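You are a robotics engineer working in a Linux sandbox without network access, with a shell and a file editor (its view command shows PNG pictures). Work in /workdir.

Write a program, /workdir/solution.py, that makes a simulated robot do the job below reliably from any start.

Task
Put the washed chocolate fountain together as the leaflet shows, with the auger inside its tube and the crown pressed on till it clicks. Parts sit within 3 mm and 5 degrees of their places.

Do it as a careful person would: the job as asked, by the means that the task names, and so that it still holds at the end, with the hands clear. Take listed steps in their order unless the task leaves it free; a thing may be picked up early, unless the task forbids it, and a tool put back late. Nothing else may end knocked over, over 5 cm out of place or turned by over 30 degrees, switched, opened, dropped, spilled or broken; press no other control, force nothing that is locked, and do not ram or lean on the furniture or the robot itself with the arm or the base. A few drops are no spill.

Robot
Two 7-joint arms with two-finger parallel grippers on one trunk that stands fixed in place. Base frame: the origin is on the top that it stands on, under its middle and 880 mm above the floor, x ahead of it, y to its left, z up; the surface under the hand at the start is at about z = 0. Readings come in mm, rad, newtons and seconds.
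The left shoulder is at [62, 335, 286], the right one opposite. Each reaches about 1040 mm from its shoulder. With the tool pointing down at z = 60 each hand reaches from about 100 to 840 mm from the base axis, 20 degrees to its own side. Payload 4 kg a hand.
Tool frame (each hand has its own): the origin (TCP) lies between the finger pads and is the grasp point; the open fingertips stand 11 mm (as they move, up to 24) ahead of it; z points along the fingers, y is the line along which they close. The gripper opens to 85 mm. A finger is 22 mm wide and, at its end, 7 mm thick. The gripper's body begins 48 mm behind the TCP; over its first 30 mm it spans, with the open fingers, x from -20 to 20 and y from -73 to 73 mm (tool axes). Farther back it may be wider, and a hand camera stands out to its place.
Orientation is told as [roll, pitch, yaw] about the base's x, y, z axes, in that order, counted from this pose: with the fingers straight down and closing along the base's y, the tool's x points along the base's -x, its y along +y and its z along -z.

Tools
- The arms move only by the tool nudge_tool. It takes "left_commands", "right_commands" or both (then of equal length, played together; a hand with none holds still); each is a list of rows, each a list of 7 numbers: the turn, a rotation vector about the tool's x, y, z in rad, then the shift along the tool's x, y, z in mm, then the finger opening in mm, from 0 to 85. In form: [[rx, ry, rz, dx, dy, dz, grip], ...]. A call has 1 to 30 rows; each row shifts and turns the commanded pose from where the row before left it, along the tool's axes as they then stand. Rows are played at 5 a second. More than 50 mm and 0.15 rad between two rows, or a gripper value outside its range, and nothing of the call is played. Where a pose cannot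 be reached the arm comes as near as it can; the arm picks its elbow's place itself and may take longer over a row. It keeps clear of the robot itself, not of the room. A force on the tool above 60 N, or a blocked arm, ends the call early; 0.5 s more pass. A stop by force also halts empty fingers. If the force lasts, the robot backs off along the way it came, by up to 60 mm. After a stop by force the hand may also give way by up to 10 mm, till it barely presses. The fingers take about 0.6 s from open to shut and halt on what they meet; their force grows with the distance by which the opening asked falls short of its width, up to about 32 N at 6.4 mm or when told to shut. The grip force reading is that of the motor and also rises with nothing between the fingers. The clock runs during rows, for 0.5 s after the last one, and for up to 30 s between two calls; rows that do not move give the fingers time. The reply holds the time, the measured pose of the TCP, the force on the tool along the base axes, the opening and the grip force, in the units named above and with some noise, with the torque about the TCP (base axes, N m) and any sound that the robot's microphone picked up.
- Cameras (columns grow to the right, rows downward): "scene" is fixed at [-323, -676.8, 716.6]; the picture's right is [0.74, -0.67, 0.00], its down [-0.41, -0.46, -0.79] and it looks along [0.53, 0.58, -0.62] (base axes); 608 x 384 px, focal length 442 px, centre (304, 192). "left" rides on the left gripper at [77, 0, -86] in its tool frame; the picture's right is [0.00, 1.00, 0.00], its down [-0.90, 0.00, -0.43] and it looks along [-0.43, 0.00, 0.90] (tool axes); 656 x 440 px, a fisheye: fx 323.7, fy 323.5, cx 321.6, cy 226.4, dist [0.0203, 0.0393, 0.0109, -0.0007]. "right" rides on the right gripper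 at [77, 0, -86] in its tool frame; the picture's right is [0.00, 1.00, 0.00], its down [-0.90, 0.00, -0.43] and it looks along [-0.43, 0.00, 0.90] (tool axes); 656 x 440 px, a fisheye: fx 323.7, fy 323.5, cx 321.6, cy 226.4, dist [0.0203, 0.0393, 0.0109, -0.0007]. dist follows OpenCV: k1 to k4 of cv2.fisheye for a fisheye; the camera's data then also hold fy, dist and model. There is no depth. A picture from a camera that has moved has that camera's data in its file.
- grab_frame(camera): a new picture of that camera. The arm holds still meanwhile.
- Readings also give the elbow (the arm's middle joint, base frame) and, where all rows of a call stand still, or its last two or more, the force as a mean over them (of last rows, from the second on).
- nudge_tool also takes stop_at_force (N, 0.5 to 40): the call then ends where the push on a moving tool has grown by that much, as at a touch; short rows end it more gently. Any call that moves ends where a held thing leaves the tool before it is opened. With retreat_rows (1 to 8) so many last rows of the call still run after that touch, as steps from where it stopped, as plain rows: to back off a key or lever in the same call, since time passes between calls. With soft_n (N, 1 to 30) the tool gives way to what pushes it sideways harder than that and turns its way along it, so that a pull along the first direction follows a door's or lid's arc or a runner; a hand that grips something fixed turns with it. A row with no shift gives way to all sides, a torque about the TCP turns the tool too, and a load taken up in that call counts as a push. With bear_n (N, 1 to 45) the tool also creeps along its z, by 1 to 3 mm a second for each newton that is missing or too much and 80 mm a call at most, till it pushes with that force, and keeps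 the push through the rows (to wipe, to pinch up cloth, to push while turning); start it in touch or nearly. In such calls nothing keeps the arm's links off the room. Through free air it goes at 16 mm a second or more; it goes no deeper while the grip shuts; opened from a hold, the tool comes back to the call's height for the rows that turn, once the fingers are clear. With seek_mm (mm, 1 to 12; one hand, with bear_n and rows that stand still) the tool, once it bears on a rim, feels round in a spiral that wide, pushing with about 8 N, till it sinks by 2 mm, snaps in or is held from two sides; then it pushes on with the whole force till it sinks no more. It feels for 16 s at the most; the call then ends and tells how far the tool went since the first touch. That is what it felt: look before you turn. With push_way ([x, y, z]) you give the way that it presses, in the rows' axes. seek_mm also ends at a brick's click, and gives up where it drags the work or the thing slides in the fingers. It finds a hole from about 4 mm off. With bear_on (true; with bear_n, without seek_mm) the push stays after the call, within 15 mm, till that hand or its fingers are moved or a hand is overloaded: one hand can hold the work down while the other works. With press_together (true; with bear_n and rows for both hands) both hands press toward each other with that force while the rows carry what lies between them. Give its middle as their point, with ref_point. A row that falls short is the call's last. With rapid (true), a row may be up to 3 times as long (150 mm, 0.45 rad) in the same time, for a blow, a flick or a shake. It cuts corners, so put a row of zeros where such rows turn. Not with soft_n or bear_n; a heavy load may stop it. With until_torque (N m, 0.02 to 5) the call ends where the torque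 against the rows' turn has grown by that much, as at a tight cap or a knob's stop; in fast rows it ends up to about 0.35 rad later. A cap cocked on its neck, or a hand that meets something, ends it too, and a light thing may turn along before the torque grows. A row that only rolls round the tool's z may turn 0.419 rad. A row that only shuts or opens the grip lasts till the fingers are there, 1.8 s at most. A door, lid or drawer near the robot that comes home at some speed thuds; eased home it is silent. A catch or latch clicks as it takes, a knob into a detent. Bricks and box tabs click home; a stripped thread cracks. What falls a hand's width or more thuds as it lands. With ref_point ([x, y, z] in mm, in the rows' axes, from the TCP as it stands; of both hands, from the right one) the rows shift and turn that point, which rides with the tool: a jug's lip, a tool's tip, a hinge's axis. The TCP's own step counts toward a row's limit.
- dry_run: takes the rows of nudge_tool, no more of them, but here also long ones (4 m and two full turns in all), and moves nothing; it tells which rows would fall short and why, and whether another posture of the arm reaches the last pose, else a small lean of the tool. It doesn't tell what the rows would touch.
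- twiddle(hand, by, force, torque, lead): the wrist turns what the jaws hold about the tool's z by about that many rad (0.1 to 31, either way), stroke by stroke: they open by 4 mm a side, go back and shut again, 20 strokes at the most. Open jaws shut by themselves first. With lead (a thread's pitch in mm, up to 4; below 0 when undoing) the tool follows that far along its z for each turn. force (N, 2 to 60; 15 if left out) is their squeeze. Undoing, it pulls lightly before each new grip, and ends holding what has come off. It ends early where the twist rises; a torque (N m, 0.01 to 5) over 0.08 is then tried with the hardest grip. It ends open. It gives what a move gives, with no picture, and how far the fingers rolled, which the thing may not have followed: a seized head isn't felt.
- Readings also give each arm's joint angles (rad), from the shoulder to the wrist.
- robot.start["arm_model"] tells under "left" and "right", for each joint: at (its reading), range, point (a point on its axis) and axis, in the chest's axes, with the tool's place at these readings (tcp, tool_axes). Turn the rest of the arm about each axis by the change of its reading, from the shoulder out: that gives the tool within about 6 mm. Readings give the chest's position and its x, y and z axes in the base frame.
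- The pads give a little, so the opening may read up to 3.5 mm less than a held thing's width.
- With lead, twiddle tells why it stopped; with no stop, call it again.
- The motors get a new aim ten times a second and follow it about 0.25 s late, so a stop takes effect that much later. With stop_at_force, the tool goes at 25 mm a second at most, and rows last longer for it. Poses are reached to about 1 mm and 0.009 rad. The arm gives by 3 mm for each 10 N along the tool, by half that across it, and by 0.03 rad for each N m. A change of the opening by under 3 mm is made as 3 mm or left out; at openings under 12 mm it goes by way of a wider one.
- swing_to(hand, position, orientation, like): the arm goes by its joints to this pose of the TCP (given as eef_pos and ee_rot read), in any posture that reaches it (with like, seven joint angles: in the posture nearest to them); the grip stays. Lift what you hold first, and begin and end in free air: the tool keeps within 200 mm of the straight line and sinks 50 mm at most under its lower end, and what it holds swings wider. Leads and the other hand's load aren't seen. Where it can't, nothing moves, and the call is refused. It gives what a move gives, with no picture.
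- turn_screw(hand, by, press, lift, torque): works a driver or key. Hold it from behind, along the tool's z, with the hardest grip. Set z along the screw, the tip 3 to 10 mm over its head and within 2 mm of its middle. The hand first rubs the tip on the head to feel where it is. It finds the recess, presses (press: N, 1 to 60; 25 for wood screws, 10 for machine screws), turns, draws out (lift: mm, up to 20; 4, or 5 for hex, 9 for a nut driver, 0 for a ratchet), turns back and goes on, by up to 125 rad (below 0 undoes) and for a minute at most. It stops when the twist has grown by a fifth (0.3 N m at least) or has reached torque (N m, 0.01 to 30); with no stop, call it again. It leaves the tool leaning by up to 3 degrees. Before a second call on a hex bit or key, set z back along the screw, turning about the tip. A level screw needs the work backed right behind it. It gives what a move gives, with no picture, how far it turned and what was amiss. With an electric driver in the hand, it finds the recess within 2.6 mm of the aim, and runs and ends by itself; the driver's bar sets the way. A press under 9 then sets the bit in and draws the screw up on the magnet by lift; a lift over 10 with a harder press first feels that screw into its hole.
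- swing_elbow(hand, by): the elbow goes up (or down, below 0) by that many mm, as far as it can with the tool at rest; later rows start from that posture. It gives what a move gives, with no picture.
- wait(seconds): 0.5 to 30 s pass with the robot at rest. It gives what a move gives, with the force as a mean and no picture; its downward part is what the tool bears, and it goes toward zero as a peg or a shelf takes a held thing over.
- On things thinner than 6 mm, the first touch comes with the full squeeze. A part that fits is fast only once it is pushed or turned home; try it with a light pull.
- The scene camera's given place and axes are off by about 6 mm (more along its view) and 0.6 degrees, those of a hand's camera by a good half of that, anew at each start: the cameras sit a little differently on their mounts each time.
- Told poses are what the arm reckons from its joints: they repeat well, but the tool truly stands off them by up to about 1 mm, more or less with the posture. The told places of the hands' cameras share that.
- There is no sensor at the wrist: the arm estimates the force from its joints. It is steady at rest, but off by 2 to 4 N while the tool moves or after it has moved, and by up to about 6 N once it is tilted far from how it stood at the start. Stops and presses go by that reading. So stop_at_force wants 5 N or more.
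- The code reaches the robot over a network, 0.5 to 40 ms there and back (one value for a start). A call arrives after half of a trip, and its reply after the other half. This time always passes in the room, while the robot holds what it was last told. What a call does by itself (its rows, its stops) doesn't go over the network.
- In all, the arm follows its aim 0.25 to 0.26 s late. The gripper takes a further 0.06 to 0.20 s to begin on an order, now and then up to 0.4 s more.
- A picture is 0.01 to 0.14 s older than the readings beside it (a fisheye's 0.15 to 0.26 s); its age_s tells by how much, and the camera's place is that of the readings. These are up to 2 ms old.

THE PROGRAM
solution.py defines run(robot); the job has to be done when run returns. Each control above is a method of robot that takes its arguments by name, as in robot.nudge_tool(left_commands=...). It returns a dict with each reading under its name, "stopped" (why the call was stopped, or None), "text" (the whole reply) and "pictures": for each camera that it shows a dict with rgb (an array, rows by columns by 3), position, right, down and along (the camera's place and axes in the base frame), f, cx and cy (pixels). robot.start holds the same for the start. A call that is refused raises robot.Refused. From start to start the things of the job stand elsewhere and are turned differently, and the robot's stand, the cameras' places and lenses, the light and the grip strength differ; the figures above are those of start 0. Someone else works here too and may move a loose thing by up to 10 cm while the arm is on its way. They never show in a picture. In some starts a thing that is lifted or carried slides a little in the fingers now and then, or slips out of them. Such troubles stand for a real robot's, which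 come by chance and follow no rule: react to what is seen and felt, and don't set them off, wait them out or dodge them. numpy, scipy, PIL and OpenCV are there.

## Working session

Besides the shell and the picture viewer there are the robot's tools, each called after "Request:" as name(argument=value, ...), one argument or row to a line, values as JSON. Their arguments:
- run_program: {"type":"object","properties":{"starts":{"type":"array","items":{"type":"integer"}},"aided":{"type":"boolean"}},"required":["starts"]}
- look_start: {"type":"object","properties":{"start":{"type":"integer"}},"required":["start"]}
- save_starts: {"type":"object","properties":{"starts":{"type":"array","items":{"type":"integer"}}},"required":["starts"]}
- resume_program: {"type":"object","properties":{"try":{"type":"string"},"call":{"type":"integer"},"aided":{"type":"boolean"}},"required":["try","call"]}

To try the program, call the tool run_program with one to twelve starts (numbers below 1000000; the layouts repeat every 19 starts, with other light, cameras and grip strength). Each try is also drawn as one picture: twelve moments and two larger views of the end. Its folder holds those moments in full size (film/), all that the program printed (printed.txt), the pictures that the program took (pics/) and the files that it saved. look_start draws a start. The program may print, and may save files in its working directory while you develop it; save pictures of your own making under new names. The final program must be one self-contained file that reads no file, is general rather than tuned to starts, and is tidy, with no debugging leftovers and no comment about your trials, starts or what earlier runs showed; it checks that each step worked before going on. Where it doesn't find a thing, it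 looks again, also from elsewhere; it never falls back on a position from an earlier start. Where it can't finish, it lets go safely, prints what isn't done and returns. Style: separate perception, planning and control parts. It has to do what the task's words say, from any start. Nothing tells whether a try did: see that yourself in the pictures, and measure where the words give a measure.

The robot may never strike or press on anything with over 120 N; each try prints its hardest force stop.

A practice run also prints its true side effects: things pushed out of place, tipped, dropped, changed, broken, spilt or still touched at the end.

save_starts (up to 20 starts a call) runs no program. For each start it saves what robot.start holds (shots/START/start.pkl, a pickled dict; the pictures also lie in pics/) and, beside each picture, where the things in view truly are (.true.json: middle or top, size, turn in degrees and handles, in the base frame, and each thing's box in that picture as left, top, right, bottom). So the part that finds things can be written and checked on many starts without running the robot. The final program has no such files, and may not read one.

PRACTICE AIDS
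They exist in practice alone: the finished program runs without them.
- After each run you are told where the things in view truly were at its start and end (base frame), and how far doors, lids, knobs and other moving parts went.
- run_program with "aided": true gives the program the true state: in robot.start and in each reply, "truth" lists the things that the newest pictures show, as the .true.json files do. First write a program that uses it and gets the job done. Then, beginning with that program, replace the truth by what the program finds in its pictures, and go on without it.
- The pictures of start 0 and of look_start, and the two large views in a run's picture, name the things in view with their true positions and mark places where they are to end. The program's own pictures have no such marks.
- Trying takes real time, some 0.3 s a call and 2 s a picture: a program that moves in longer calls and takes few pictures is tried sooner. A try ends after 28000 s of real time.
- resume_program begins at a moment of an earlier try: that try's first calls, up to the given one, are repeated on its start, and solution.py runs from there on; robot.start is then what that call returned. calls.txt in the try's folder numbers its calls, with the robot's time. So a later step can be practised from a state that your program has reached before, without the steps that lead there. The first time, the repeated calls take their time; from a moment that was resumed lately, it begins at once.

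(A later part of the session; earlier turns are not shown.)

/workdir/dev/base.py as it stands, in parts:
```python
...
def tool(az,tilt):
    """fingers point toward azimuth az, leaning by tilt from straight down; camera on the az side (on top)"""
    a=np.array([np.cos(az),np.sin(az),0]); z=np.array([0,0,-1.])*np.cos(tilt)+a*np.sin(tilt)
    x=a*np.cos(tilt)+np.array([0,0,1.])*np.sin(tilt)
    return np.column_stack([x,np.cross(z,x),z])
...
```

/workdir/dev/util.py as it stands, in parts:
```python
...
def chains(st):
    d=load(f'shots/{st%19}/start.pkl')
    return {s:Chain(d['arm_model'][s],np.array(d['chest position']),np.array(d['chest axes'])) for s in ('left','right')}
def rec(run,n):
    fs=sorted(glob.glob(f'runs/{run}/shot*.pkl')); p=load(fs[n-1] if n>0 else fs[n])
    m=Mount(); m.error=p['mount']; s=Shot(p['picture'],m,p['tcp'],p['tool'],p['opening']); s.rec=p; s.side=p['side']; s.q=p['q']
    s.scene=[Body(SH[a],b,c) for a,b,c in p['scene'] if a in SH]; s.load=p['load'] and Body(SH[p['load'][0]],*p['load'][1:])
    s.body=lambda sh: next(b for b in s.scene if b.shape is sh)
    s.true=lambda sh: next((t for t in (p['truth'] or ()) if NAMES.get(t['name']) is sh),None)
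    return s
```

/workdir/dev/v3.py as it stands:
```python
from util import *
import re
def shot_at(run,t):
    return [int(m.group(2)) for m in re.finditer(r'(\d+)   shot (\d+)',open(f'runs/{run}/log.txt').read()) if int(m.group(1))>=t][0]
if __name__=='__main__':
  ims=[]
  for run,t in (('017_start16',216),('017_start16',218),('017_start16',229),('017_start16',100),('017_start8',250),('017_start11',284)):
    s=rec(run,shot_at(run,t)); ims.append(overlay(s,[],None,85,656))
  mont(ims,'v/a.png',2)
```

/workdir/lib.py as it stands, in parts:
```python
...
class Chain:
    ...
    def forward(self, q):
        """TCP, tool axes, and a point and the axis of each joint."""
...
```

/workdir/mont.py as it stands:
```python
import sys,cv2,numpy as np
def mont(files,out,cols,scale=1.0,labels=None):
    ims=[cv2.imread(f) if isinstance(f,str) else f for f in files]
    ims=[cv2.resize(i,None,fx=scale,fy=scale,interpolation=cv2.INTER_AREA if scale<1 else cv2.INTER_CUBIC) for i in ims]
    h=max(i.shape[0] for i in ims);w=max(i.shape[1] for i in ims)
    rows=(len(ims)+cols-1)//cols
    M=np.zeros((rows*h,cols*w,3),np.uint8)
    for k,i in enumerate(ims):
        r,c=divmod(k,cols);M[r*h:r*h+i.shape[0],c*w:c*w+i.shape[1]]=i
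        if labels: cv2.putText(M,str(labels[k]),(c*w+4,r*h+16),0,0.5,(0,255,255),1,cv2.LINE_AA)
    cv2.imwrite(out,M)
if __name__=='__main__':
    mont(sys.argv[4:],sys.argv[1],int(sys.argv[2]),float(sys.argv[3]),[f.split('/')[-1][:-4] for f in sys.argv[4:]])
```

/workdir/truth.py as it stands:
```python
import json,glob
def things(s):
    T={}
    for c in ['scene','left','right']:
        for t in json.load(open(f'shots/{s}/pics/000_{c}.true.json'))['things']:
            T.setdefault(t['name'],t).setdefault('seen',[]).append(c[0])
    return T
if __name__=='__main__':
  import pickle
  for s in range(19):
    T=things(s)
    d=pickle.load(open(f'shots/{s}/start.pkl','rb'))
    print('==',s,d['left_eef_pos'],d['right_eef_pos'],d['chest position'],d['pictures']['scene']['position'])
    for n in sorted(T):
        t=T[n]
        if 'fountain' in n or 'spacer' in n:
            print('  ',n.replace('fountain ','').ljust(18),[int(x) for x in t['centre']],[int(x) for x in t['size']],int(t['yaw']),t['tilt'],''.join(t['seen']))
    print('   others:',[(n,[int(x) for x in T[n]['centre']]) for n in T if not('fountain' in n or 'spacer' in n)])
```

Request:
run_program(
  starts=[20,21,22,23,24,25,26,27],
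  aided=true,
)

```text
start 20: the program ran to its end; ended at 488 s after 291 calls; force stops 0; side effects: none; picture: runs/020_start20/film.png
truly, at the start (base frame, mm): fountain motor base middle [272.0, 42.0, 40.0], turned -91.0 degrees; fountain bowl middle [251.0, -194.0, 16.0], turned 90.0 degrees; fountain auger middle [293.0, -438.0, 76.0], turned -97.0 degrees; fountain tube middle [426.0, -321.0, 71.0], turned 88.0 degrees; spacer collar middle [323.0, 447.0, 15.0], turned -56.0 degrees; large fountain tier middle [404.0, 331.0, 23.0], turned 174.0 degrees; middle fountain tier middle [400.0, 205.0, 23.0], turned -90.0 degrees; small fountain tier middle [280.0, 290.0, 23.0], turned -90.0 degrees; fountain crown middle [292.0, 164.0, 20.0], turned -46.0 degrees; fountain peg board middle [338.0, -443.0, 14.0], turned -97.0 degrees; beaker middle [450.0, -560.0, 55.0], turned -90.0 degrees; fountain tier board middle [345.0, 290.0, 4.0], turned -90.0 degrees; small shallow steel pan middle [560.0, -400.0, 33.0], turned -90.0 degrees; spray bottle middle [620.0, -560.0, 135.0], turned 110.0 degrees; highball glass middle [480.0, -690.0, 73.0], turned -90.0 degrees; chocolate fountain leaflet middle [580.0, 300.0, 133.0], turned -90.0 degrees
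truly, at the end (base frame, mm): fountain motor base middle [272.0, 42.0, 40.0], turned -91.0 degrees; fountain bowl middle [272.0, 43.0, 71.0], turned -55.0 degrees; fountain auger middle [272.0, 42.0, 127.0], turned -82.0 degrees; fountain tube middle [273.0, 43.0, 130.0], turned 152.0 degrees; spacer collar middle [273.0, 44.0, 89.0], turned -125.0 degrees; large fountain tier middle [272.0, 43.0, 114.0], turned 152.0 degrees; middle fountain tier middle [272.0, 43.0, 144.0], turned -155.0 degrees; small fountain tier middle [273.0, 43.0, 174.0], turned 169.0 degrees; fountain crown middle [273.0, 43.0, 203.0], turned -118.0 degrees; hardness meter middle [247.0, -673.0, 9.0], turned -93.0 degrees; hardness meter power button middle [243.0, -754.0, 22.0], slid to -0.0 (shut 0.0, open 4.0); probe thermometer middle [327.0, -673.0, 9.0], turned -86.0 degrees; probe thermometer power button middle [332.0, -754.0, 22.0], slid to -0.0 (shut 0.0, open 4.0); beaker middle [450.0, -560.0, 55.0], turned -90.0 degrees; fountain peg board middle [338.0, -443.0, 14.0], turned -97.0 degrees; highball glass middle [480.0, -690.0, 73.0], turned -90.0 degrees
truly, parts that move: hardness meter power button slides from 0 (shut) to 4 (open) mm: -0 at the start, -0 to -0 on the way, -0 at the end; probe thermometer power button slides from 0 (shut) to 4 (open) mm: -0 at the start, -0 to -0 on the way, -0 at the end; spray bottle trigger turns from 0 (shut) to 20 (open) degrees: -0 at the start, -0 to -0 on the way, -0 at the end; fork drawer slides from 0 (shut) to 368 (open) mm: 0 at the start, 0 to 0 on the way, 0 at the end
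Trouble: the small tier slipped out of the left hand
The fountain is put together.

start 21: the program ran to its end; ended at 429 s after 280 calls; force stops 0; side effects: none; picture: runs/020_start21/film.png
truly, at the start (base frame, mm): fountain motor base middle [338.0, 13.0, 40.0], turned 168.0 degrees; fountain bowl middle [324.0, -183.0, 16.0], turned 12.0 degrees; fountain auger middle [242.0, -410.0, 76.0], turned -92.0 degrees; fountain tube middle [265.0, -317.0, 71.0], turned -1.0 degrees; spacer collar middle [251.0, 420.0, 18.0], turned -54.0 degrees; large fountain tier middle [383.0, 363.0, 23.0], turned -90.0 degrees; middle fountain tier middle [394.0, 203.0, 23.0], turned -90.0 degrees; small fountain tier middle [275.0, 289.0, 23.0], turned -90.0 degrees; fountain crown middle [301.0, 161.0, 20.0], turned 112.0 degrees; beaker middle [450.0, -560.0, 55.0], turned -90.0 degrees; fountain peg board middle [287.0, -412.0, 14.0], turned -92.0 degrees; small shallow steel pan middle [560.0, -400.0, 33.0], turned -90.0 degrees; fountain tier board middle [340.0, 288.0, 4.0], turned -90.0 degrees; spray bottle middle [620.0, -560.0, 135.0], turned 110.0 degrees; highball glass middle [480.0, -690.0, 73.0], turned -90.0 degrees; chocolate fountain leaflet middle [579.0, 289.0, 133.0], turned -91.0 degrees
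truly, at the end (base frame, mm): fountain motor base middle [338.0, 13.0, 40.0], turned 168.0 degrees; fountain bowl middle [339.0, 13.0, 71.0], turned 51.0 degrees; fountain auger middle [338.0, 13.0, 127.0], turned -92.0 degrees; fountain tube middle [339.0, 14.0, 130.0], turned 51.0 degrees; large fountain tier middle [339.0, 14.0, 114.0], turned -164.0 degrees; middle fountain tier middle [339.0, 14.0, 144.0], turned -135.0 degrees; small fountain tier middle [339.0, 13.0, 174.0], turned -154.0 degrees; fountain crown middle [339.0, 14.0, 203.0], turned 38.0 degrees; hardness meter middle [247.0, -673.0, 9.0], turned -93.0 degrees; hardness meter power button middle [243.0, -754.0, 22.0], slid to -0.0 (shut 0.0, open 4.0); probe thermometer middle [327.0, -673.0, 9.0], turned -86.0 degrees; probe thermometer power button middle [332.0, -754.0, 22.0], slid to -0.0 (shut 0.0, open 4.0); beaker middle [450.0, -560.0, 55.0], turned -90.0 degrees; fountain peg board middle [287.0, -412.0, 14.0], turned -92.0 degrees; highball glass middle [480.0, -690.0, 73.0], turned -90.0 degrees; wiping cloth middle [281.0, -921.0, 1.0], its own corners [[216.0, -806.0, 1.0], [212.0, -1026.0, 2.0], [224.0, -1032.0, 3.0], [220.0, -812.0, 3.0]], 53% lying open
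truly, parts that move: hardness meter power button slides from 0 (shut) to 4 (open) mm: -0 at the start, -0 to -0 on the way, -0 at the end; probe thermometer power button slides from 0 (shut) to 4 (open) mm: -0 at the start, -0 to -0 on the way, -0 at the end; spray bottle trigger turns from 0 (shut) to 20 (open) degrees: -0 at the start, -0 to -0 on the way, -0 at the end; spoon drawer slides from 0 (shut) to 368 (open) mm: 0 at the start, 0 to 0 on the way, 0 at the end; fork drawer slides from 0 (shut) to 368 (open) mm: 0 at the start, 0 to 0 on the way, 0 at the end
Trouble: the large tier slipped out of the left hand
The fountain is put together.

start 22: the program ran to its end; ended at 473 s after 296 calls; force stops 0; side effects: none; picture: runs/020_start22/film.png
truly, at the start (base frame, mm): fountain motor base middle [346.0, 51.0, 40.0], turned -85.0 degrees; fountain bowl middle [259.0, -187.0, 16.0], turned 131.0 degrees; fountain auger middle [316.0, -424.0, 76.0], turned -91.0 degrees; fountain tube middle [285.0, -342.0, 71.0], turned 109.0 degrees; spacer collar middle [269.0, 420.0, 18.0], turned -92.0 degrees; large fountain tier middle [385.0, 381.0, 23.0], turned -92.0 degrees; middle fountain tier middle [392.0, 221.0, 23.0], turned -92.0 degrees; small fountain tier middle [252.0, 320.0, 23.0], turned 134.0 degrees; fountain crown middle [254.0, 216.0, 20.0], turned 99.0 degrees; fountain peg board middle [361.0, -425.0, 14.0], turned -91.0 degrees; beaker middle [450.0, -560.0, 55.0], turned -90.0 degrees; small shallow steel pan middle [560.0, -400.0, 33.0], turned -90.0 degrees; spray bottle middle [620.0, -560.0, 135.0], turned 110.0 degrees; highball glass middle [480.0, -690.0, 73.0], turned -90.0 degrees; chocolate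 fountain leaflet middle [580.0, 300.0, 133.0], turned -90.0 degrees; fountain tier board middle [340.0, 307.0, 4.0], turned -92.0 degrees
truly, at the end (base frame, mm): fountain motor base middle [346.0, 51.0, 40.0], turned -85.0 degrees; fountain bowl middle [346.0, 52.0, 71.0], turned 172.0 degrees; fountain auger middle [346.0, 51.0, 127.0], turned -74.0 degrees; fountain tube middle [346.0, 51.0, 130.0], turned -177.0 degrees; spacer collar middle [346.0, 51.0, 89.0], turned -150.0 degrees; large fountain tier middle [346.0, 51.0, 114.0], turned -127.0 degrees; middle fountain tier middle [346.0, 51.0, 144.0], turned -108.0 degrees; small fountain tier middle [346.0, 51.0, 174.0], turned 44.0 degrees; fountain crown middle [346.0, 51.0, 203.0], turned 29.0 degrees; hardness meter middle [247.0, -673.0, 9.0], turned -93.0 degrees; hardness meter power button middle [243.0, -754.0, 22.0], slid to -0.0 (shut 0.0, open 4.0); probe thermometer middle [327.0, -673.0, 9.0], turned -86.0 degrees; probe thermometer power button middle [332.0, -754.0, 22.0], slid to -0.0 (shut 0.0, open 4.0); beaker middle [450.0, -560.0, 55.0], turned -90.0 degrees; highball glass middle [480.0, -690.0, 73.0], turned -90.0 degrees; fountain peg board middle [361.0, -425.0, 14.0], turned -91.0 degrees
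truly, parts that move: hardness meter power button slides from 0 (shut) to 4 (open) mm: -0 at the start, -0 to -0 on the way, -0 at the end; probe thermometer power button slides from 0 (shut) to 4 (open) mm: -0 at the start, -0 to -0 on the way, -0 at the end; spray bottle trigger turns from 0 (shut) to 20 (open) degrees: -0 at the start, -0 to -0 on the way, -0 at the end; spoon drawer slides from 0 (shut) to 368 (open) mm: 0 at the start, 0 to 0 on the way, 0 at the end; fork drawer slides from 0 (shut) to 368 (open) mm: 0 at the start, 0 to 0 on the way, 0 at the end
Trouble: the bowl is not where it was
The fountain is put together.

start 23: the program ran to its end; ended at 598 s after 325 calls; force stops 0; side effects: none; picture: runs/020_start23/film.png
truly, at the start (base frame, mm): fountain motor base middle [294.0, 76.0, 40.0], turned 170.0 degrees; fountain bowl middle [205.0, -153.0, 16.0], turned 40.0 degrees; fountain auger middle [247.0, -350.0, 76.0], turned -107.0 degrees; fountain tube middle [276.0, -518.0, 16.0], turned 161.0 degrees; spacer collar middle [228.0, 490.0, 17.0], turned -107.0 degrees; large fountain tier middle [337.0, 415.0, 23.0], turned -90.0 degrees; middle fountain tier middle [329.0, 293.0, 23.0], turned -4.0 degrees; small fountain tier middle [180.0, 343.0, 22.0], turned -124.0 degrees; fountain crown middle [193.0, 226.0, 20.0], turned -164.0 degrees; beaker middle [400.0, -510.0, 55.0], turned -90.0 degrees; highball glass middle [430.0, -640.0, 73.0], turned -90.0 degrees; probe thermometer middle [284.0, -624.0, 9.0], turned -94.0 degrees; probe thermometer power button middle [278.0, -705.0, 22.0], slid to -0.0 (shut 0.0, open 4.0); hardness meter middle [202.0, -625.0, 9.0], turned -89.0 degrees; hardness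 meter power button middle [203.0, -707.0, 22.0], slid to -0.0 (shut 0.0, open 4.0); fountain peg board middle [290.0, -363.0, 14.0], turned -107.0 degrees
truly, at the end (base frame, mm): fountain motor base middle [294.0, 76.0, 40.0], turned 170.0 degrees; fountain bowl middle [294.0, 77.0, 71.0], turned 54.0 degrees; fountain auger middle [294.0, 76.0, 127.0], turned 2.0 degrees; fountain tube middle [294.0, 76.0, 130.0], turned 120.0 degrees; spacer collar middle [294.0, 77.0, 89.0], turned 151.0 degrees; large fountain tier middle [295.0, 77.0, 114.0], turned -146.0 degrees; middle fountain tier middle [294.0, 76.0, 144.0], turned -74.0 degrees; small fountain tier middle [294.0, 76.0, 174.0], turned 128.0 degrees; fountain crown middle [294.0, 76.0, 203.0], turned 116.0 degrees; hardness meter power button middle [203.0, -707.0, 22.0], slid to -0.0 (shut 0.0, open 4.0); hardness meter middle [202.0, -625.0, 9.0], turned -89.0 degrees; probe thermometer power button middle [278.0, -705.0, 22.0], slid to -0.0 (shut 0.0, open 4.0); probe thermometer middle [284.0, -624.0, 9.0], turned -94.0 degrees; highball glass middle [430.0, -640.0, 73.0], turned -90.0 degrees; beaker middle [400.0, -510.0, 55.0], turned -90.0 degrees; fountain peg board middle [290.0, -363.0, 14.0], turned -107.0 degrees
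truly, parts that move: probe thermometer power button slides from 0 (shut) to 4 (open) mm: -0 at the start, -0 to -0 on the way, -0 at the end; hardness meter power button slides from 0 (shut) to 4 (open) mm: -0 at the start, -0 to -0 on the way, -0 at the end; spray bottle trigger turns from 0 (shut) to 20 (open) degrees: -0 at the start, -0 to -0 on the way, -0 at the end
Trouble: the bowl is not where it was
The fountain is put together.

start 24: the program ran to its end; ended at 423 s after 266 calls; force stops 0; side effects: none; picture: runs/020_start24/film.png
truly, at the start (base frame, mm): fountain motor base middle [278.0, -69.0, 40.0], turned -112.0 degrees; fountain bowl middle [207.0, -269.0, 16.0], turned -90.0 degrees; fountain auger middle [207.0, -481.0, 76.0], turned -95.0 degrees; fountain tube middle [354.0, -387.0, 71.0], turned 139.0 degrees; spacer collar middle [179.0, 394.0, 15.0], turned -117.0 degrees; large fountain tier middle [335.0, 320.0, 23.0], turned -93.0 degrees; middle fountain tier middle [325.0, 187.0, 23.0], turned 90.0 degrees; small fountain tier middle [224.0, 251.0, 23.0], turned -93.0 degrees; fountain crown middle [211.0, 174.0, 20.0], turned 5.0 degrees; beaker middle [400.0, -610.0, 55.0], turned -90.0 degrees; fountain peg board middle [252.0, -485.0, 14.0], turned -95.0 degrees; chocolate fountain leaflet middle [530.0, 250.0, 133.0], turned -90.0 degrees; highball glass middle [430.0, -740.0, 73.0], turned -90.0 degrees; probe thermometer middle [277.0, -723.0, 9.0], turned -86.0 degrees; hardness meter middle [197.0, -723.0, 9.0], turned -93.0 degrees; probe thermometer power button middle [282.0, -804.0, 22.0], slid to -0.0 (shut 0.0, open 4.0)
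truly, at the end (base frame, mm): fountain motor base middle [278.0, -69.0, 40.0], turned -112.0 degrees; fountain bowl middle [278.0, -69.0, 71.0], turned -22.0 degrees; fountain auger middle [278.0, -69.0, 127.0], turned -115.0 degrees; fountain tube middle [278.0, -69.0, 130.0], turned 170.0 degrees; large fountain tier middle [279.0, -70.0, 114.0], turned 171.0 degrees; middle fountain tier middle [279.0, -69.0, 144.0], turned 27.0 degrees; small fountain tier middle [279.0, -70.0, 174.0], turned 165.0 degrees; fountain crown middle [278.0, -69.0, 203.0], turned -88.0 degrees; beaker middle [400.0, -610.0, 55.0], turned -90.0 degrees; fountain peg board middle [252.0, -485.0, 14.0], turned -95.0 degrees; hardness meter middle [197.0, -723.0, 9.0], turned -93.0 degrees; probe thermometer middle [277.0, -723.0, 9.0], turned -86.0 degrees; hardness meter power button middle [193.0, -804.0, 22.0], slid to -0.0 (shut 0.0, open 4.0); probe thermometer power button middle [282.0, -804.0, 22.0], slid to -0.0 (shut 0.0, open 4.0); highball glass middle [430.0, -740.0, 73.0], turned -90.0 degrees; spray bottle middle [570.0, -610.0, 135.0], turned 110.0 degrees
truly, parts that move: probe thermometer power button slides from 0 (shut) to 4 (open) mm: -0 at the start, -0 to -0 on the way, -0 at the end; hardness meter power button slides from 0 (shut) to 4 (open) mm: -0 at the start, -0 to -0 on the way, -0 at the end; spray bottle trigger turns from 0 (shut) to 20 (open) degrees: -0 at the start, -0 to -0 on the way, -0 at the end; spoon drawer slides from 0 (shut) to 368 (open) mm: 0 at the start, 0 to 0 on the way, 0 at the end; fork drawer slides from 0 (shut) to 368 (open) mm: 0 at the start, 0 to 0 on the way, 0 at the end
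The fountain is put together.

start 25: the program ran to its end; ended at 441 s after 266 calls; force stops 0; side effects: none; picture: runs/020_start25/film.png
truly, at the start (base frame, mm): fountain motor base middle [269.0, 70.0, 40.0], turned -70.0 degrees; fountain bowl middle [250.0, -122.0, 16.0], turned 2.0 degrees; fountain auger middle [261.0, -392.0, 76.0], turned -89.0 degrees; fountain tube middle [361.0, -280.0, 71.0], turned 10.0 degrees; spacer collar middle [226.0, 462.0, 18.0], turned 87.0 degrees; large fountain tier middle [342.0, 418.0, 23.0], turned -88.0 degrees; middle fountain tier middle [359.0, 258.0, 23.0], turned -88.0 degrees; small fountain tier middle [207.0, 352.0, 23.0], turned -93.0 degrees; fountain crown middle [267.0, 223.0, 20.0], turned -12.0 degrees; beaker middle [400.0, -510.0, 55.0], turned -90.0 degrees; highball glass middle [430.0, -640.0, 73.0], turned -90.0 degrees; probe thermometer middle [277.0, -623.0, 9.0], turned -86.0 degrees; probe thermometer power button middle [282.0, -704.0, 22.0], slid to -0.0 (shut 0.0, open 4.0); hardness meter middle [197.0, -623.0, 9.0], turned -93.0 degrees; hardness meter power button middle [193.0, -704.0, 22.0], slid to -0.0 (shut 0.0, open 4.0); fountain peg board middle [306.0, -391.0, 14.0], turned -89.0 degrees
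truly, at the end (base frame, mm): fountain motor base middle [269.0, 70.0, 40.0], turned -70.0 degrees; fountain bowl middle [269.0, 70.0, 71.0], turned 95.0 degrees; fountain auger middle [269.0, 70.0, 127.0], turned -26.0 degrees; fountain tube middle [268.0, 70.0, 130.0], turned 84.0 degrees; large fountain tier middle [268.0, 71.0, 114.0], turned -154.0 degrees; middle fountain tier middle [268.0, 70.0, 144.0], turned -107.0 degrees; small fountain tier middle [268.0, 70.0, 174.0], turned 128.0 degrees; fountain crown middle [268.0, 70.0, 203.0], turned -61.0 degrees; hardness meter power button middle [193.0, -704.0, 22.0], slid to -0.0 (shut 0.0, open 4.0); hardness meter middle [197.0, -623.0, 9.0], turned -93.0 degrees; probe thermometer power button middle [282.0, -704.0, 22.0], slid to -0.0 (shut 0.0, open 4.0); probe thermometer middle [277.0, -623.0, 9.0], turned -86.0 degrees; highball glass middle [430.0, -640.0, 73.0], turned -90.0 degrees; beaker middle [400.0, -510.0, 55.0], turned -90.0 degrees; fountain peg board middle [306.0, -391.0, 14.0], turned -89.0 degrees; wiping cloth middle [231.0, -871.0, 1.0], its own corners [[166.0, -756.0, 1.0], [162.0, -976.0, 2.0], [174.0, -982.0, 3.0], [170.0, -762.0, 3.0]], 53% lying open
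truly, parts that move: probe thermometer power button slides from 0 (shut) to 4 (open) mm: -0 at the start, -0 to -0 on the way, -0 at the end; hardness meter power button slides from 0 (shut) to 4 (open) mm: -0 at the start, -0 to -0 on the way, -0 at the end; spray bottle trigger turns from 0 (shut) to 20 (open) degrees: -0 at the start, -0 to -0 on the way, -0 at the end; spoon drawer slides from 0 (shut) to 368 (open) mm: 0 at the start, 0 to 0 on the way, 0 at the end; fork drawer slides from 0 (shut) to 368 (open) mm: 0 at the start, 0 to 0 on the way, 0 at the end
The fountain is put together.

start 26: the program ran to its end; ended at 1978 s after 794 calls; force stops 2, the hardest at 60 N; side effects: bench spray tipped; juice glass tipped; bench spray was pushed out of place; juice glass was pushed out of place; picture: runs/020_start26/film.png
truly, at the start (base frame, mm): fountain motor base middle [291.0, 51.0, 40.0], turned 22.0 degrees; fountain bowl middle [227.0, -175.0, 16.0], turned -173.0 degrees; fountain auger middle [274.0, -371.0, 76.0], turned -92.0 degrees; fountain tube middle [307.0, -512.0, 17.0], turned 0.0 degrees; spacer collar middle [196.0, 486.0, 18.0], turned -97.0 degrees; large fountain tier middle [353.0, 411.0, 23.0], turned -5.0 degrees; middle fountain tier middle [329.0, 269.0, 23.0], turned -97.0 degrees; small fountain tier middle [220.0, 368.0, 23.0], turned -97.0 degrees; fountain crown middle [185.0, 268.0, 20.0], turned -26.0 degrees; beaker middle [400.0, -510.0, 55.0], turned -90.0 degrees; highball glass middle [430.0, -640.0, 73.0], turned -90.0 degrees; probe thermometer middle [273.0, -623.0, 9.0], turned -81.0 degrees; probe thermometer power button middle [285.0, -703.0, 22.0], slid to -0.0 (shut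 0.0, open 4.0); hardness meter middle [197.0, -623.0, 9.0], turned -93.0 degrees; fountain tier board middle [285.0, 360.0, 4.0], turned -97.0 degrees; hardness meter power button middle [193.0, -704.0, 22.0], slid to -0.0 (shut 0.0, open 4.0)
truly, at the end (base frame, mm): fountain motor base middle [291.0, 51.0, 40.0], turned 22.0 degrees; fountain bowl middle [291.0, 50.0, 71.0], turned 31.0 degrees; large fountain tier middle [291.0, 51.0, 114.0], turned -64.0 degrees; middle fountain tier middle [291.0, 51.0, 144.0], turned -177.0 degrees; small fountain tier middle [291.0, 51.0, 174.0], turned 133.0 degrees; fountain crown middle [291.0, 51.0, 203.0], turned -75.0 degrees; spray bottle trigger middle [316.0, -663.0, 30.0], turned to -0.0 degrees (shut 0.0, open 20.0); hardness meter power button middle [193.0, -704.0, 22.0], slid to -0.0 (shut 0.0, open 4.0); hardness meter middle [197.0, -623.0, 9.0], turned -93.0 degrees; probe thermometer power button middle [284.0, -704.0, 22.0], slid to -0.0 (shut 0.0, open 4.0); probe thermometer middle [268.0, -624.0, 9.0], turned -79.0 degrees; beaker middle [365.0, -478.0, 55.0], turned -92.0 degrees; spray bottle middle [391.0, -601.0, 30.0], turned 108.0 degrees; highball glass middle [414.0, -675.0, 30.0], turned 78.0 degrees; fountain tier board middle [285.0, 360.0, 4.0], turned -97.0 degrees; fountain peg board middle [319.0, -372.0, 14.0], turned -92.0 degrees
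truly, parts that move: probe thermometer power button slides from 0 (shut) to 4 (open) mm: -0 at the start, -0 to -0 on the way, -0 at the end; hardness meter power button slides from 0 (shut) to 4 (open) mm: -0 at the start, -0 to -0 on the way, -0 at the end; spray bottle trigger turns from 0 (shut) to 20 (open) degrees: -0 at the start, -0 to -0 on the way, -0 at the end; spoon drawer slides from 0 (shut) to 368 (open) mm: 0 at the start, 0 to 0 on the way, 0 at the end; fork drawer slides from 0 (shut) to 368 (open) mm: 0 at the start, 0 to 0 on the way, 0 at the end
Trouble: the bowl is not where it was
Trouble: the right hand was stopped: stopped in row 5 (right hand): the force on the tool passed its limit at 60 N (the readings are from after the stop); the commanded pose is now the measured one
Trouble: the tube is not where it was
Trouble: the tube was not found
Trouble: the tube was not found
Trouble: the tube was not found
Trouble: the tube was not found
Trouble: the tube was not found
Trouble: the tube is not where it was
Trouble: the tube was not found
Trouble: the tube was not found
Trouble: the fingers met something on their way to the tube
Trouble: the tube is not where it was
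Trouble: the right arm was stopped: stopped (right hand): the force on the tool passed its limit at 60 N (the readings are from after the stop); the commanded pose is now the measured one
The fountain is put together.

start 27: the program ran to its end; ended at 818 s after 432 calls; force stops 0; side effects: none; picture: runs/020_start27/film.png
truly, at the start (base frame, mm): fountain motor base middle [292.0, 107.0, 40.0], turned -87.0 degrees; fountain bowl middle [346.0, -95.0, 16.0], turned 0.0 degrees; fountain auger middle [243.0, -353.0, 76.0], turned -61.0 degrees; fountain tube middle [366.0, -436.0, 16.0], turned 25.0 degrees; spacer collar middle [275.0, 450.0, 18.0], turned -147.0 degrees; large fountain tier middle [391.0, 518.0, 22.0], turned -77.0 degrees; middle fountain tier middle [391.0, 281.0, 23.0], turned -90.0 degrees; small fountain tier middle [271.0, 366.0, 23.0], turned -90.0 degrees; fountain crown middle [271.0, 261.0, 20.0], turned -90.0 degrees; beaker middle [457.0, -478.0, 55.0], turned -63.0 degrees; highball glass middle [480.0, -590.0, 73.0], turned -90.0 degrees; fountain peg board middle [282.0, -331.0, 14.0], turned -61.0 degrees; spray bottle trigger middle [633.0, -494.0, 225.0], turned to -0.0 degrees (shut 0.0, open 20.0); probe thermometer middle [327.0, -573.0, 9.0], turned -86.0 degrees; spray bottle middle [620.0, -460.0, 135.0], turned 110.0 degrees; hardness meter middle [247.0, -573.0, 9.0], turned -93.0 degrees
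truly, at the end (base frame, mm): fountain motor base middle [292.0, 107.0, 40.0], turned -87.0 degrees; fountain bowl middle [291.0, 107.0, 71.0], turned 72.0 degrees; fountain auger middle [292.0, 107.0, 127.0], turned -23.0 degrees; fountain tube middle [291.0, 108.0, 130.0], turned 166.0 degrees; spacer collar middle [291.0, 108.0, 89.0], turned 126.0 degrees; large fountain tier middle [292.0, 108.0, 114.0], turned -30.0 degrees; middle fountain tier middle [291.0, 109.0, 144.0], turned -105.0 degrees; small fountain tier middle [291.0, 109.0, 174.0], turned 176.0 degrees; fountain crown middle [291.0, 109.0, 203.0], turned -108.0 degrees; hardness meter power button middle [243.0, -654.0, 22.0], slid to -0.0 (shut 0.0, open 4.0); hardness meter middle [247.0, -573.0, 9.0], turned -93.0 degrees; probe thermometer power button middle [332.0, -654.0, 22.0], slid to -0.0 (shut 0.0, open 4.0); probe thermometer middle [327.0, -573.0, 9.0], turned -86.0 degrees; highball glass middle [480.0, -590.0, 73.0], turned -90.0 degrees; wiping cloth middle [281.0, -821.0, 1.0], its own corners [[216.0, -706.0, 1.0], [212.0, -926.0, 2.0], [224.0, -932.0, 3.0], [220.0, -712.0, 3.0]], 53% lying open; beaker middle [457.0, -478.0, 55.0], turned -63.0 degrees
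truly, parts that move: spray bottle trigger turns from 0 (shut) to 20 (open) degrees: -0 at the start, -0 to -0 on the way, -0 at the end; hardness meter power button slides from 0 (shut) to 4 (open) mm: -0 at the start, -0 to -0 on the way, -0 at the end; probe thermometer power button slides from 0 (shut) to 4 (open) mm: -0 at the start, -0 to -0 on the way, -0 at the end; spoon drawer slides from 0 (shut) to 368 (open) mm: 0 at the start, 0 to 0 on the way, 0 at the end; fork drawer slides from 0 (shut) to 368 (open) mm: 0 at the start, 0 to 0 on the way, 0 at the end
Trouble: the bowl is not where it was
Trouble: the auger slipped out of the left hand
Trouble: the tube is not where it was
The fountain is put together.
```

```bash
cd /workdir; awk '$1<700' runs/020_start26/log.txt | grep -v "shot\|CARRY\|feel\|still\|ease\|at grip\|guide\|load\|marker\|candidates <[^t]\|calibr\|swing" | cut -c1-230 | sed -n '1,62p'
```

```text
3   travel right #0 0.24 rad 1.7s tcp [214.8,-610.5,290.3] q [-0.9,0.1,0.2,1.9,-0.0,1.2,-2.0] qerr 0.23
8   travel left #0 1.92 rad 5.4s tcp [275.1,513.6,292.7] q [0.3,-0.5,0.8,2.2,0.3,1.0,0.1] qerr 0.22
11   travel left #0 0.59 rad 2.3s tcp [274.6,339.8,291.1] q [0.3,-0.5,0.2,2.3,0.2,1.0,-0.2] qerr 0.22
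14   travel left #0 0.60 rad 3.0s tcp [276.1,136.3,292.8] q [0.9,-0.2,-0.0,2.2,0.3,1.0,-0.8] qerr 0.05
18   travel left #0 1.73 rad 4.9s tcp [283.5,80.9,222.7] q [1.0,-0.0,0.4,2.3,-0.3,0.7,0.9] qerr 0.38
25   travel left #0 1.78 rad 6.2s tcp [270.5,46.4,238.5] q [1.8,0.3,1.1,1.9,-0.3,1.1,-0.9] qerr 0.06
25 base 0.17146277 <mot 0.78 [290.0,50.3,40.0] t0.0 err[-1.0,-0.7,-0.0]>
35   travel left #0 1.06 rad 10.4s tcp [214.3,609.6,291.2] q [0.7,-0.3,1.5,1.9,0.3,1.3,-0.9] qerr 0.04
41   travel right #0 1.88 rad 6.2s tcp [278.4,-507.6,292.1] q [0.1,-0.4,0.5,2.2,0.3,0.9,-0.2] qerr 0.03
44   travel right #0 0.37 rad 2.3s tcp [274.2,-339.6,293.0] q [0.3,-0.5,0.2,2.3,0.1,1.0,-0.2] qerr 0.27
47   travel right #0 0.63 rad 3.0s tcp [274.4,-136.3,293.9] q [0.3,-0.2,-0.5,2.1,0.1,0.9,-0.6] qerr 0.40
50   travel right #0 0.69 rad 2.9s tcp [282.7,21.9,222.3] q [-0.0,0.4,-1.1,2.0,0.4,0.6,-0.0] qerr 0.03
55   travel right #0 1.93 rad 5.5s tcp [260.8,57.5,222.6] q [1.0,0.4,-0.4,1.7,0.6,1.2,-2.0] qerr 0.34
55 beaker <bea 0.38 [401.1,-510.3,55.1] t0.0 err[1.1,-0.3,0.1]>
55 candidates <tub 0.48 [307.8,-513.0,16.4] t90.0 err[0.8,-1.0,-0.6] T90> <tub 0.18 [279.6,-490.8,16.3] t90.0 err[-27.4,21.2,-0.7] T90> <tub 0.15 [268.6,-373.5,79.0] t0.0 err[-38.4,138.5,62.0] T90>
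107   travel right #0 4.05 rad 52.2s tcp [307.6,-547.0,189.2] q [-1.6,0.9,-1.1,1.6,0.2,1.4,2.1] qerr 0.00
115   travel right #0 2.62 rad 8.0s tcp [284.5,-428.8,196.3] q [-1.7,-0.5,-1.2,2.4,-0.4,0.7,-0.5] qerr 0.02
115   closer <tub 0.42 [308.4,-511.0,16.3] t90.0 err[1.4,1.0,-0.7] T90>
115 way up <tub 0.42 [308.4,-511.0,16.3] t90.0 err[1.4,1.0,-0.7] T90> [0.0,-1.0,0.0]
138   travel right #0 1.50 rad 5.9s tcp [237.2,-149.9,193.0] q [-1.3,-0.6,-1.6,2.1,-0.5,1.2,-2.0] qerr 0.02
138 PICK bowl right cost 1.68 lean 0.20 depth 25 toward [-0.4,-0.9,-0.0]   
138 seen <bow 0.63 [226.7,-173.5,16.1] t0.0 err[-0.3,1.5,0.1]> [-0.2,2.0,-0.2]
140   MOVED fountain bowl [227.0, -175.0, 16.0] [267.0, -192.0, 16.0] T 0 0
140   MOVED fountain bowl [267.0, -192.0, 16.0] [284.0, -199.0, 16.0] T 0 0
140 seen <bow 0.32 [226.7,-173.5,16.1] t0.0 err[-57.3,25.5,0.1]> [0.0,0.0,0.0]
140 TROUBLE the bowl is not where it was
142 SEARCH bowl <bow 0.63 [226.7,-173.5,16.1] t0.0 err[-57.3,25.5,0.1]>
145   travel right #0 0.45 rad 2.2s tcp [241.2,-225.8,280.4] q [-0.8,-0.4,-1.2,2.1,-0.1,1.3,-1.7] qerr 0.13
150   travel right #0 1.49 rad 5.5s tcp [227.2,-173.2,306.6] q [-0.7,0.5,-2.1,2.0,0.5,1.5,-0.2] qerr 0.04
163   travel right #0 3.07 rad 10.1s tcp [264.4,-146.8,193.2] q [1.8,0.4,1.0,2.1,0.1,1.0,-2.1] qerr 0.03
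163 PICK bowl right cost 1.93 lean 0.40 depth 25 toward [0.4,-0.9,-0.0]   
164 seen <bow 0.68 [283.5,-198.6,16.1] t0.0 err[-0.5,0.4,0.1]> [-0.9,-0.1,0.0]
166 seen <bow 0.65 [283.5,-198.1,16.1] t0.0 err[-0.5,0.9,0.1]> [-0.0,0.5,-0.0]
171 gripped 41.20 [1.8,-2.4,-0.2] [-0.5,0.3,0.5]
185   travel right #0 2.29 rad 12.0s tcp [233.9,-186.3,138.9] q [1.2,0.6,1.5,2.4,2.3,-1.3,0.1] qerr 0.01
197 LOWERED bowl step [0.0,0.0,0.0] foot [-0.0,0.9,0.3] lowest 0.00
200   ! ['the right forearm leant on something, up to 18 N', 'stopped in row 5 (right hand): the force on the tool passed its limit at 60 N (the readings are from after the stop); the commanded pose is now the measured one']
200 TROUBLE the right hand was stopped: stopped in row 5 (right hand): the force on the tool passed its limit at 60 N (the readings are from after the stop); the commanded pose is now the measured one
200 SEARCH bowl <bow 0.59 [292.7,51.6,71.5] t0.2 err[1.7,0.6,0.5]>
203   ! ['the right forearm leant on something, up to 5 N']
209   MOVED fountain tube [307.0, -512.0, 17.0] [294.0, -512.0, 16.0] T 90 90
209   MOVED beaker [400.0, -510.0, 55.0] [362.0, -483.0, 55.0] T 0 0
209   MOVED spray bottle [570.0, -510.0, 135.0] [384.0, -562.0, 40.0] T 0 85
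209   MOVED highball glass [430.0, -640.0, 73.0] [360.0, -664.0, 30.0] T 0 89
209   MOVED probe thermometer [273.0, -623.0, 9.0] [268.0, -624.0, 9.0] T 0 0
212   travel right #0 2.88 rad 12.2s tcp [215.4,-610.0,291.6] q [0.8,-0.4,1.5,1.9,0.4,1.3,-1.0] qerr 0.12
220   travel left #0 1.36 rad 7.2s tcp [312.3,31.4,245.1] q [1.1,0.0,0.2,2.1,0.0,0.7,-0.1] qerr 0.17
220   MOVED spray bottle trigger [583.0, -544.0, 225.0] [300.0, -611.0, 47.0] T None None
226   travel left #0 2.14 rad 6.0s tcp [228.6,-12.9,233.3] q [1.8,0.6,0.4,1.6,0.3,1.4,-2.3] qerr 0.20
226 ON SITE <bow 0.68 [290.1,51.6,70.3] t0.3 err[-0.9,0.6,-0.7]> [-2.7,0.9,-0.8] True
232   travel left #0 1.72 rad 4.7s tcp [254.8,-349.8,263.0] q [1.3,1.0,-0.1,0.5,0.2,1.5,-0.6] qerr 0.08
232 PICK auger left cost 1.39 lean 0.20 depth 38 toward [0.7,-0.7,-0.0]   
233 seen <aug 0.49 [273.8,-370.4,75.5] t0.0 err[-0.2,0.6,-0.5]> [-0.7,0.9,-0.1]
235 seen <aug 0.52 [273.8,-370.9,75.5] t0.0 err[-0.2,0.1,-0.5]> [-0.1,-0.5,-0.0]
240 gripped 22.80 [-0.5,0.7,0.1] [0.3,0.5,-0.0]
248   travel left #0 1.62 rad 6.2s tcp [255.5,-11.9,231.5] q [1.4,0.4,0.4,1.7,0.0,1.2,-2.2] qerr 0.45
258 LOWERED auger step [0.0,0.0,0.0] foot [0.1,-0.6,-0.4] lowest 0.00
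267   travel left #0 1.04 rad 6.3s tcp [214.4,609.2,290.8] q [0.8,-0.4,1.4,1.9,0.4,1.3,-2.1] qerr 0.20
271   travel right #0 1.28 rad 4.5s tcp [246.8,-244.7,293.4] q [1.1,-0.5,0.2,2.3,0.4,1.1,-0.8] qerr 0.08
271 spots 16.30 [260.0,-225.0,0.0] [305.0,-255.0,0.0] [305.0,-195.0,0.0] [290.0,-120.0,0.0]
271 spots 65.00 [275.0,-225.0,0.0] [335.0,-240.0,0.0] [290.0,-165.0,0.0]
286   travel right #0 2.38 rad 9.9s tcp [275.2,-634.3,146.6] q [-1.2,0.6,0.0,1.7,-0.4,1.3,-0.0] qerr 0.02
```

View /workdir/runs/020_start26/film.png

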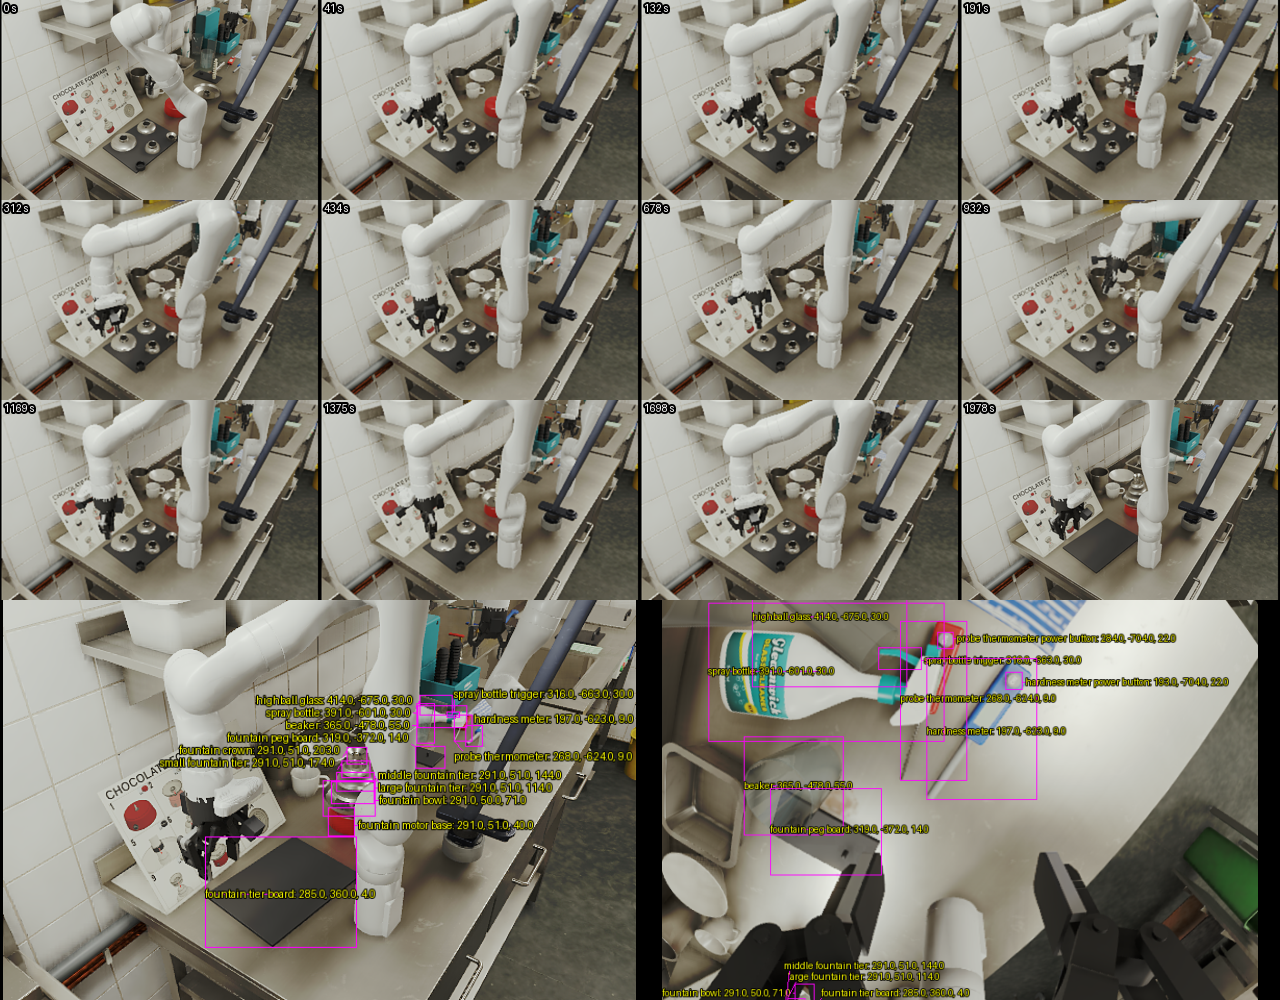

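```bash
cd /workdir; export OMP_NUM_THREADS=1; awk '$1>=171 && $1<=212' runs/020_start26/log.txt | grep -v "feel\|still\|ease\|guide\|marker\|MOVED" | cut -c1-200; cat > dev/v5.py <<'E'
from v3 import *
run='020_start26'; C=chains(26)['right']
n=shot_at(run,171)
for k in range(n,n+4):
    s=rec(run,k); tcp,tool,p,_=C.forward(s.q); print(k,s.rec['time'],s.side,s.q,'elbow',p[3],'wrist',p[5],'tcp',tcp, 'z',tool[:,2])
E
python3 dev/v5.py; awk '$2+0>=195 && $2+0<=213' runs/020_start26/calls.txt | cut -c1-200 | head; head -3 runs/020_start26/calls.txt
```

```text
171 gripped 41.20 [1.8,-2.4,-0.2] [-0.5,0.3,0.5]
173   shot 19 right wall 346
173 load <bow 0.53 [283.6,-198.1,125.4] t0.5 err[-0.4,0.9,0.4]> change [0.1,-0.6,-0.2] [0.4,0.1,0.2]
173 CARRY aside [-110.2,-207.8,-47.8] 0.00 [0.9]
182   swing right 1.66 rad 6.3s
185   swing right 0.77 rad 3.6s
185   travel right #0 2.29 rad 12.0s tcp [233.9,-186.3,138.9] q [1.2,0.6,1.5,2.4,2.3,-1.3,0.1] qerr 0.01
185   shot 20 right wall 360
185 load <bow 0.57 [231.1,-181.6,124.4] t0.2 err[2.1,-0.6,0.4] T1> change [-1.7,1.9,-0.9] [-0.0,-0.1,-0.0]
189   shot 21 right wall 367
189 load <bow 0.59 [293.1,50.0,110.3] t0.3 err[2.1,0.0,0.3] T1> change [-0.1,0.4,-0.2] [-0.0,0.1,-0.0]
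197 LOWERED bowl step [0.0,0.0,0.0] foot [-0.0,0.9,0.3] lowest 0.00
200   ! ['the right forearm leant on something, up to 18 N', 'stopped in row 5 (right hand): the force on the tool passed its limit at 60 N (the readings are from after the stop); the commanded pose i
200 TROUBLE the right hand was stopped: stopped in row 5 (right hand): the force on the tool passed its limit at 60 N (the readings are from after the stop); the commanded pose is now the measured one
200 SEARCH bowl <bow 0.59 [292.7,51.6,71.5] t0.2 err[1.7,0.6,0.5]>
203   ! ['the right forearm leant on something, up to 5 N']
209   swing right 1.54 rad 5.8s
212   travel right #0 2.88 rad 12.2s tcp [215.4,-610.0,291.6] q [0.8,-0.4,1.5,1.9,0.4,1.3,-1.0] qerr 0.12
19 173.2 right [ 1.68  0.43  0.96  2.25  0.03  0.79 -1.96] elbow [  49.04 -149.66  665.95] wrist [239.3  -79.42 425.66] tcp [ 280.51 -191.83  140.25] z [ 0.13 -0.36 -0.92]
20 185.2 right [ 1.24  0.65  1.5   2.38  2.31 -1.32  0.06] elbow [153.82 -89.07 618.  ] wrist [ 319.28 -272.66  423.61] tcp [ 233.57 -186.24  139.05] z [-0.28  0.28 -0.92]
21 189.2 right [ 1.48  0.92  1.29  1.87  1.94 -1.51 -0.56] elbow [ 99.77   4.97 537.58] wrist [383.2  -40.04 409.09] tcp [295.87  45.41 124.73] z [-0.28  0.28 -0.92]
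22 219.5 left [ 1.06  0.04  0.17  2.1   0.05  0.65 -0.14] elbow [  74.48 -315.25  706.12] wrist [ 237.17 -106.77  536.02] tcp [312.31 -31.54 245.36] z [ 0.24  0.24 -0.94]
75 195.4 s nudge_tool
76 197.3 s nudge_tool
77 198.4 s nudge_tool
78 200.1 s nudge_tool
79 203.1 s nudge_tool
80 206.2 s swing_to
81 208.9 s swing_to
82 212.3 s nudge_tool
1 1.2 s nudge_tool
2 2.9 s nudge_tool
3 8.3 s nudge_tool
```

```bash
cd /workdir; export OMP_NUM_THREADS=1; awk '$1>=55 && $1<=115' runs/020_start26/log.txt | grep "swing\|travel\|!" | cut -c1-160; awk '$2+0>=55 && $2+0<=108' runs/020_start26/calls.txt | tr '\n' ';'; echo; awk '$1>=286' runs/020_start26/log.txt | grep -E "TROUBLE|PICK|!|MOVED|SET DOWN" | cut -c1-190 | head -30; python3 - <<'E'
import sys; sys.path.insert(0,'dev')
from util import *
ims=[cv2.imread(glob.glob(f'shots/{s}/pics/*scene.png')[0]) for s in (0,5,7,10)]
mont(ims,'v/a.png',2)
E
```

```text
55   travel right #0 1.93 rad 5.5s tcp [260.8,57.5,222.6] q [1.0,0.4,-0.4,1.7,0.6,1.2,-2.0] qerr 0.34
94   swing right 1.77 rad 5.8s
100   swing right 1.00 rad 3.6s
107   swing right 2.24 rad 7.2s
107   travel right #0 4.05 rad 52.2s tcp [307.6,-547.0,189.2] q [-1.6,0.9,-1.1,1.6,0.2,1.4,2.1] qerr 0.00
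115   travel right #0 2.62 rad 8.0s tcp [284.5,-428.8,196.3] q [-1.7,-0.5,-1.2,2.4,-0.4,0.7,-0.5] qerr 0.02
25 55.0 s nudge_tool;26 55.4 s grab_frame;27 88.5 s nudge_tool;28 91.3 s swing_to;29 94.3 s swing_to;30 96.4 s nudge_tool;31 100.0 s swing_to;32 107.2 s swing_to;33 107.5 s grab_frame;
286 PICK tube right cost 1.84 lean 1.05 depth 36 toward [0.3,0.0,-1.0]   
288 TROUBLE the tube is not where it was
423 TROUBLE the tube was not found
563 TROUBLE the tube was not found
678 TROUBLE the tube was not found
834 TROUBLE the tube was not found
960 TROUBLE the tube was not found
1073 PICK tube right cost 2.50 lean 1.05 depth 36 toward [0.3,0.0,-1.0]   
1074 TROUBLE the tube is not where it was
1182 TROUBLE the tube was not found
1345 TROUBLE the tube was not found
1439 PICK tube right cost 2.47 lean -1.05 depth 36 toward [-0.0,-0.0,-1.0]   
1444 TROUBLE the fingers met something on their way to the tube
1586 PICK tube right cost 5.13 lean 1.30 depth 85 toward [0.3,-0.0,-1.0]   
1593   MOVED beaker [362.0, -483.0, 55.0] [365.0, -478.0, 55.0] T 0 0
1596   MOVED spray bottle trigger [302.0, -612.0, 47.0] [321.0, -663.0, 35.0] T None None
1596   MOVED spray bottle [386.0, -563.0, 40.0] [394.0, -599.0, 34.0] T 85 91
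1596   MOVED highball glass [363.0, -662.0, 30.0] [408.0, -686.0, 31.0] T 89 88
1596   MOVED spray bottle trigger [321.0, -663.0, 35.0] [316.0, -663.0, 30.0] T None None
1596   MOVED spray bottle [394.0, -599.0, 34.0] [391.0, -601.0, 30.0] T 91 90
1596   MOVED highball glass [408.0, -686.0, 31.0] [414.0, -675.0, 30.0] T 88 89
1613 SET DOWN <tub 0.00 [260.1,-224.9,71.0] t0.0 err[0.1,-0.9,-2.0] T16>
1630 PICK tube right cost 1.70 lean 0.40 depth 36 toward [-0.0,-1.0,0.0]   
1631 TROUBLE the tube is not where it was
1656 PICK tube right cost 2.86 lean -1.05 depth 64 toward [-0.0,-0.0,-1.0]   
1682 SET DOWN <tub 0.00 [230.2,-464.8,71.0] t0.0 err[0.2,-0.8,0.0]>
1698 PICK tube right cost 1.94 lean 0.40 depth 36 toward [0.3,1.0,0.0]   
1744 PICK spacer collar right cost 1.85 lean 0.85 depth 11 toward [-0.5,0.9,-0.0]   
1784 PICK large tier right cost 2.05 lean 0.60 depth 9.50 toward [0.7,0.7,-0.0]   
1836 PICK middle tier left cost 1.48 lean 0.60 depth 9.50 toward [0.2,1.0,0.0]   
```

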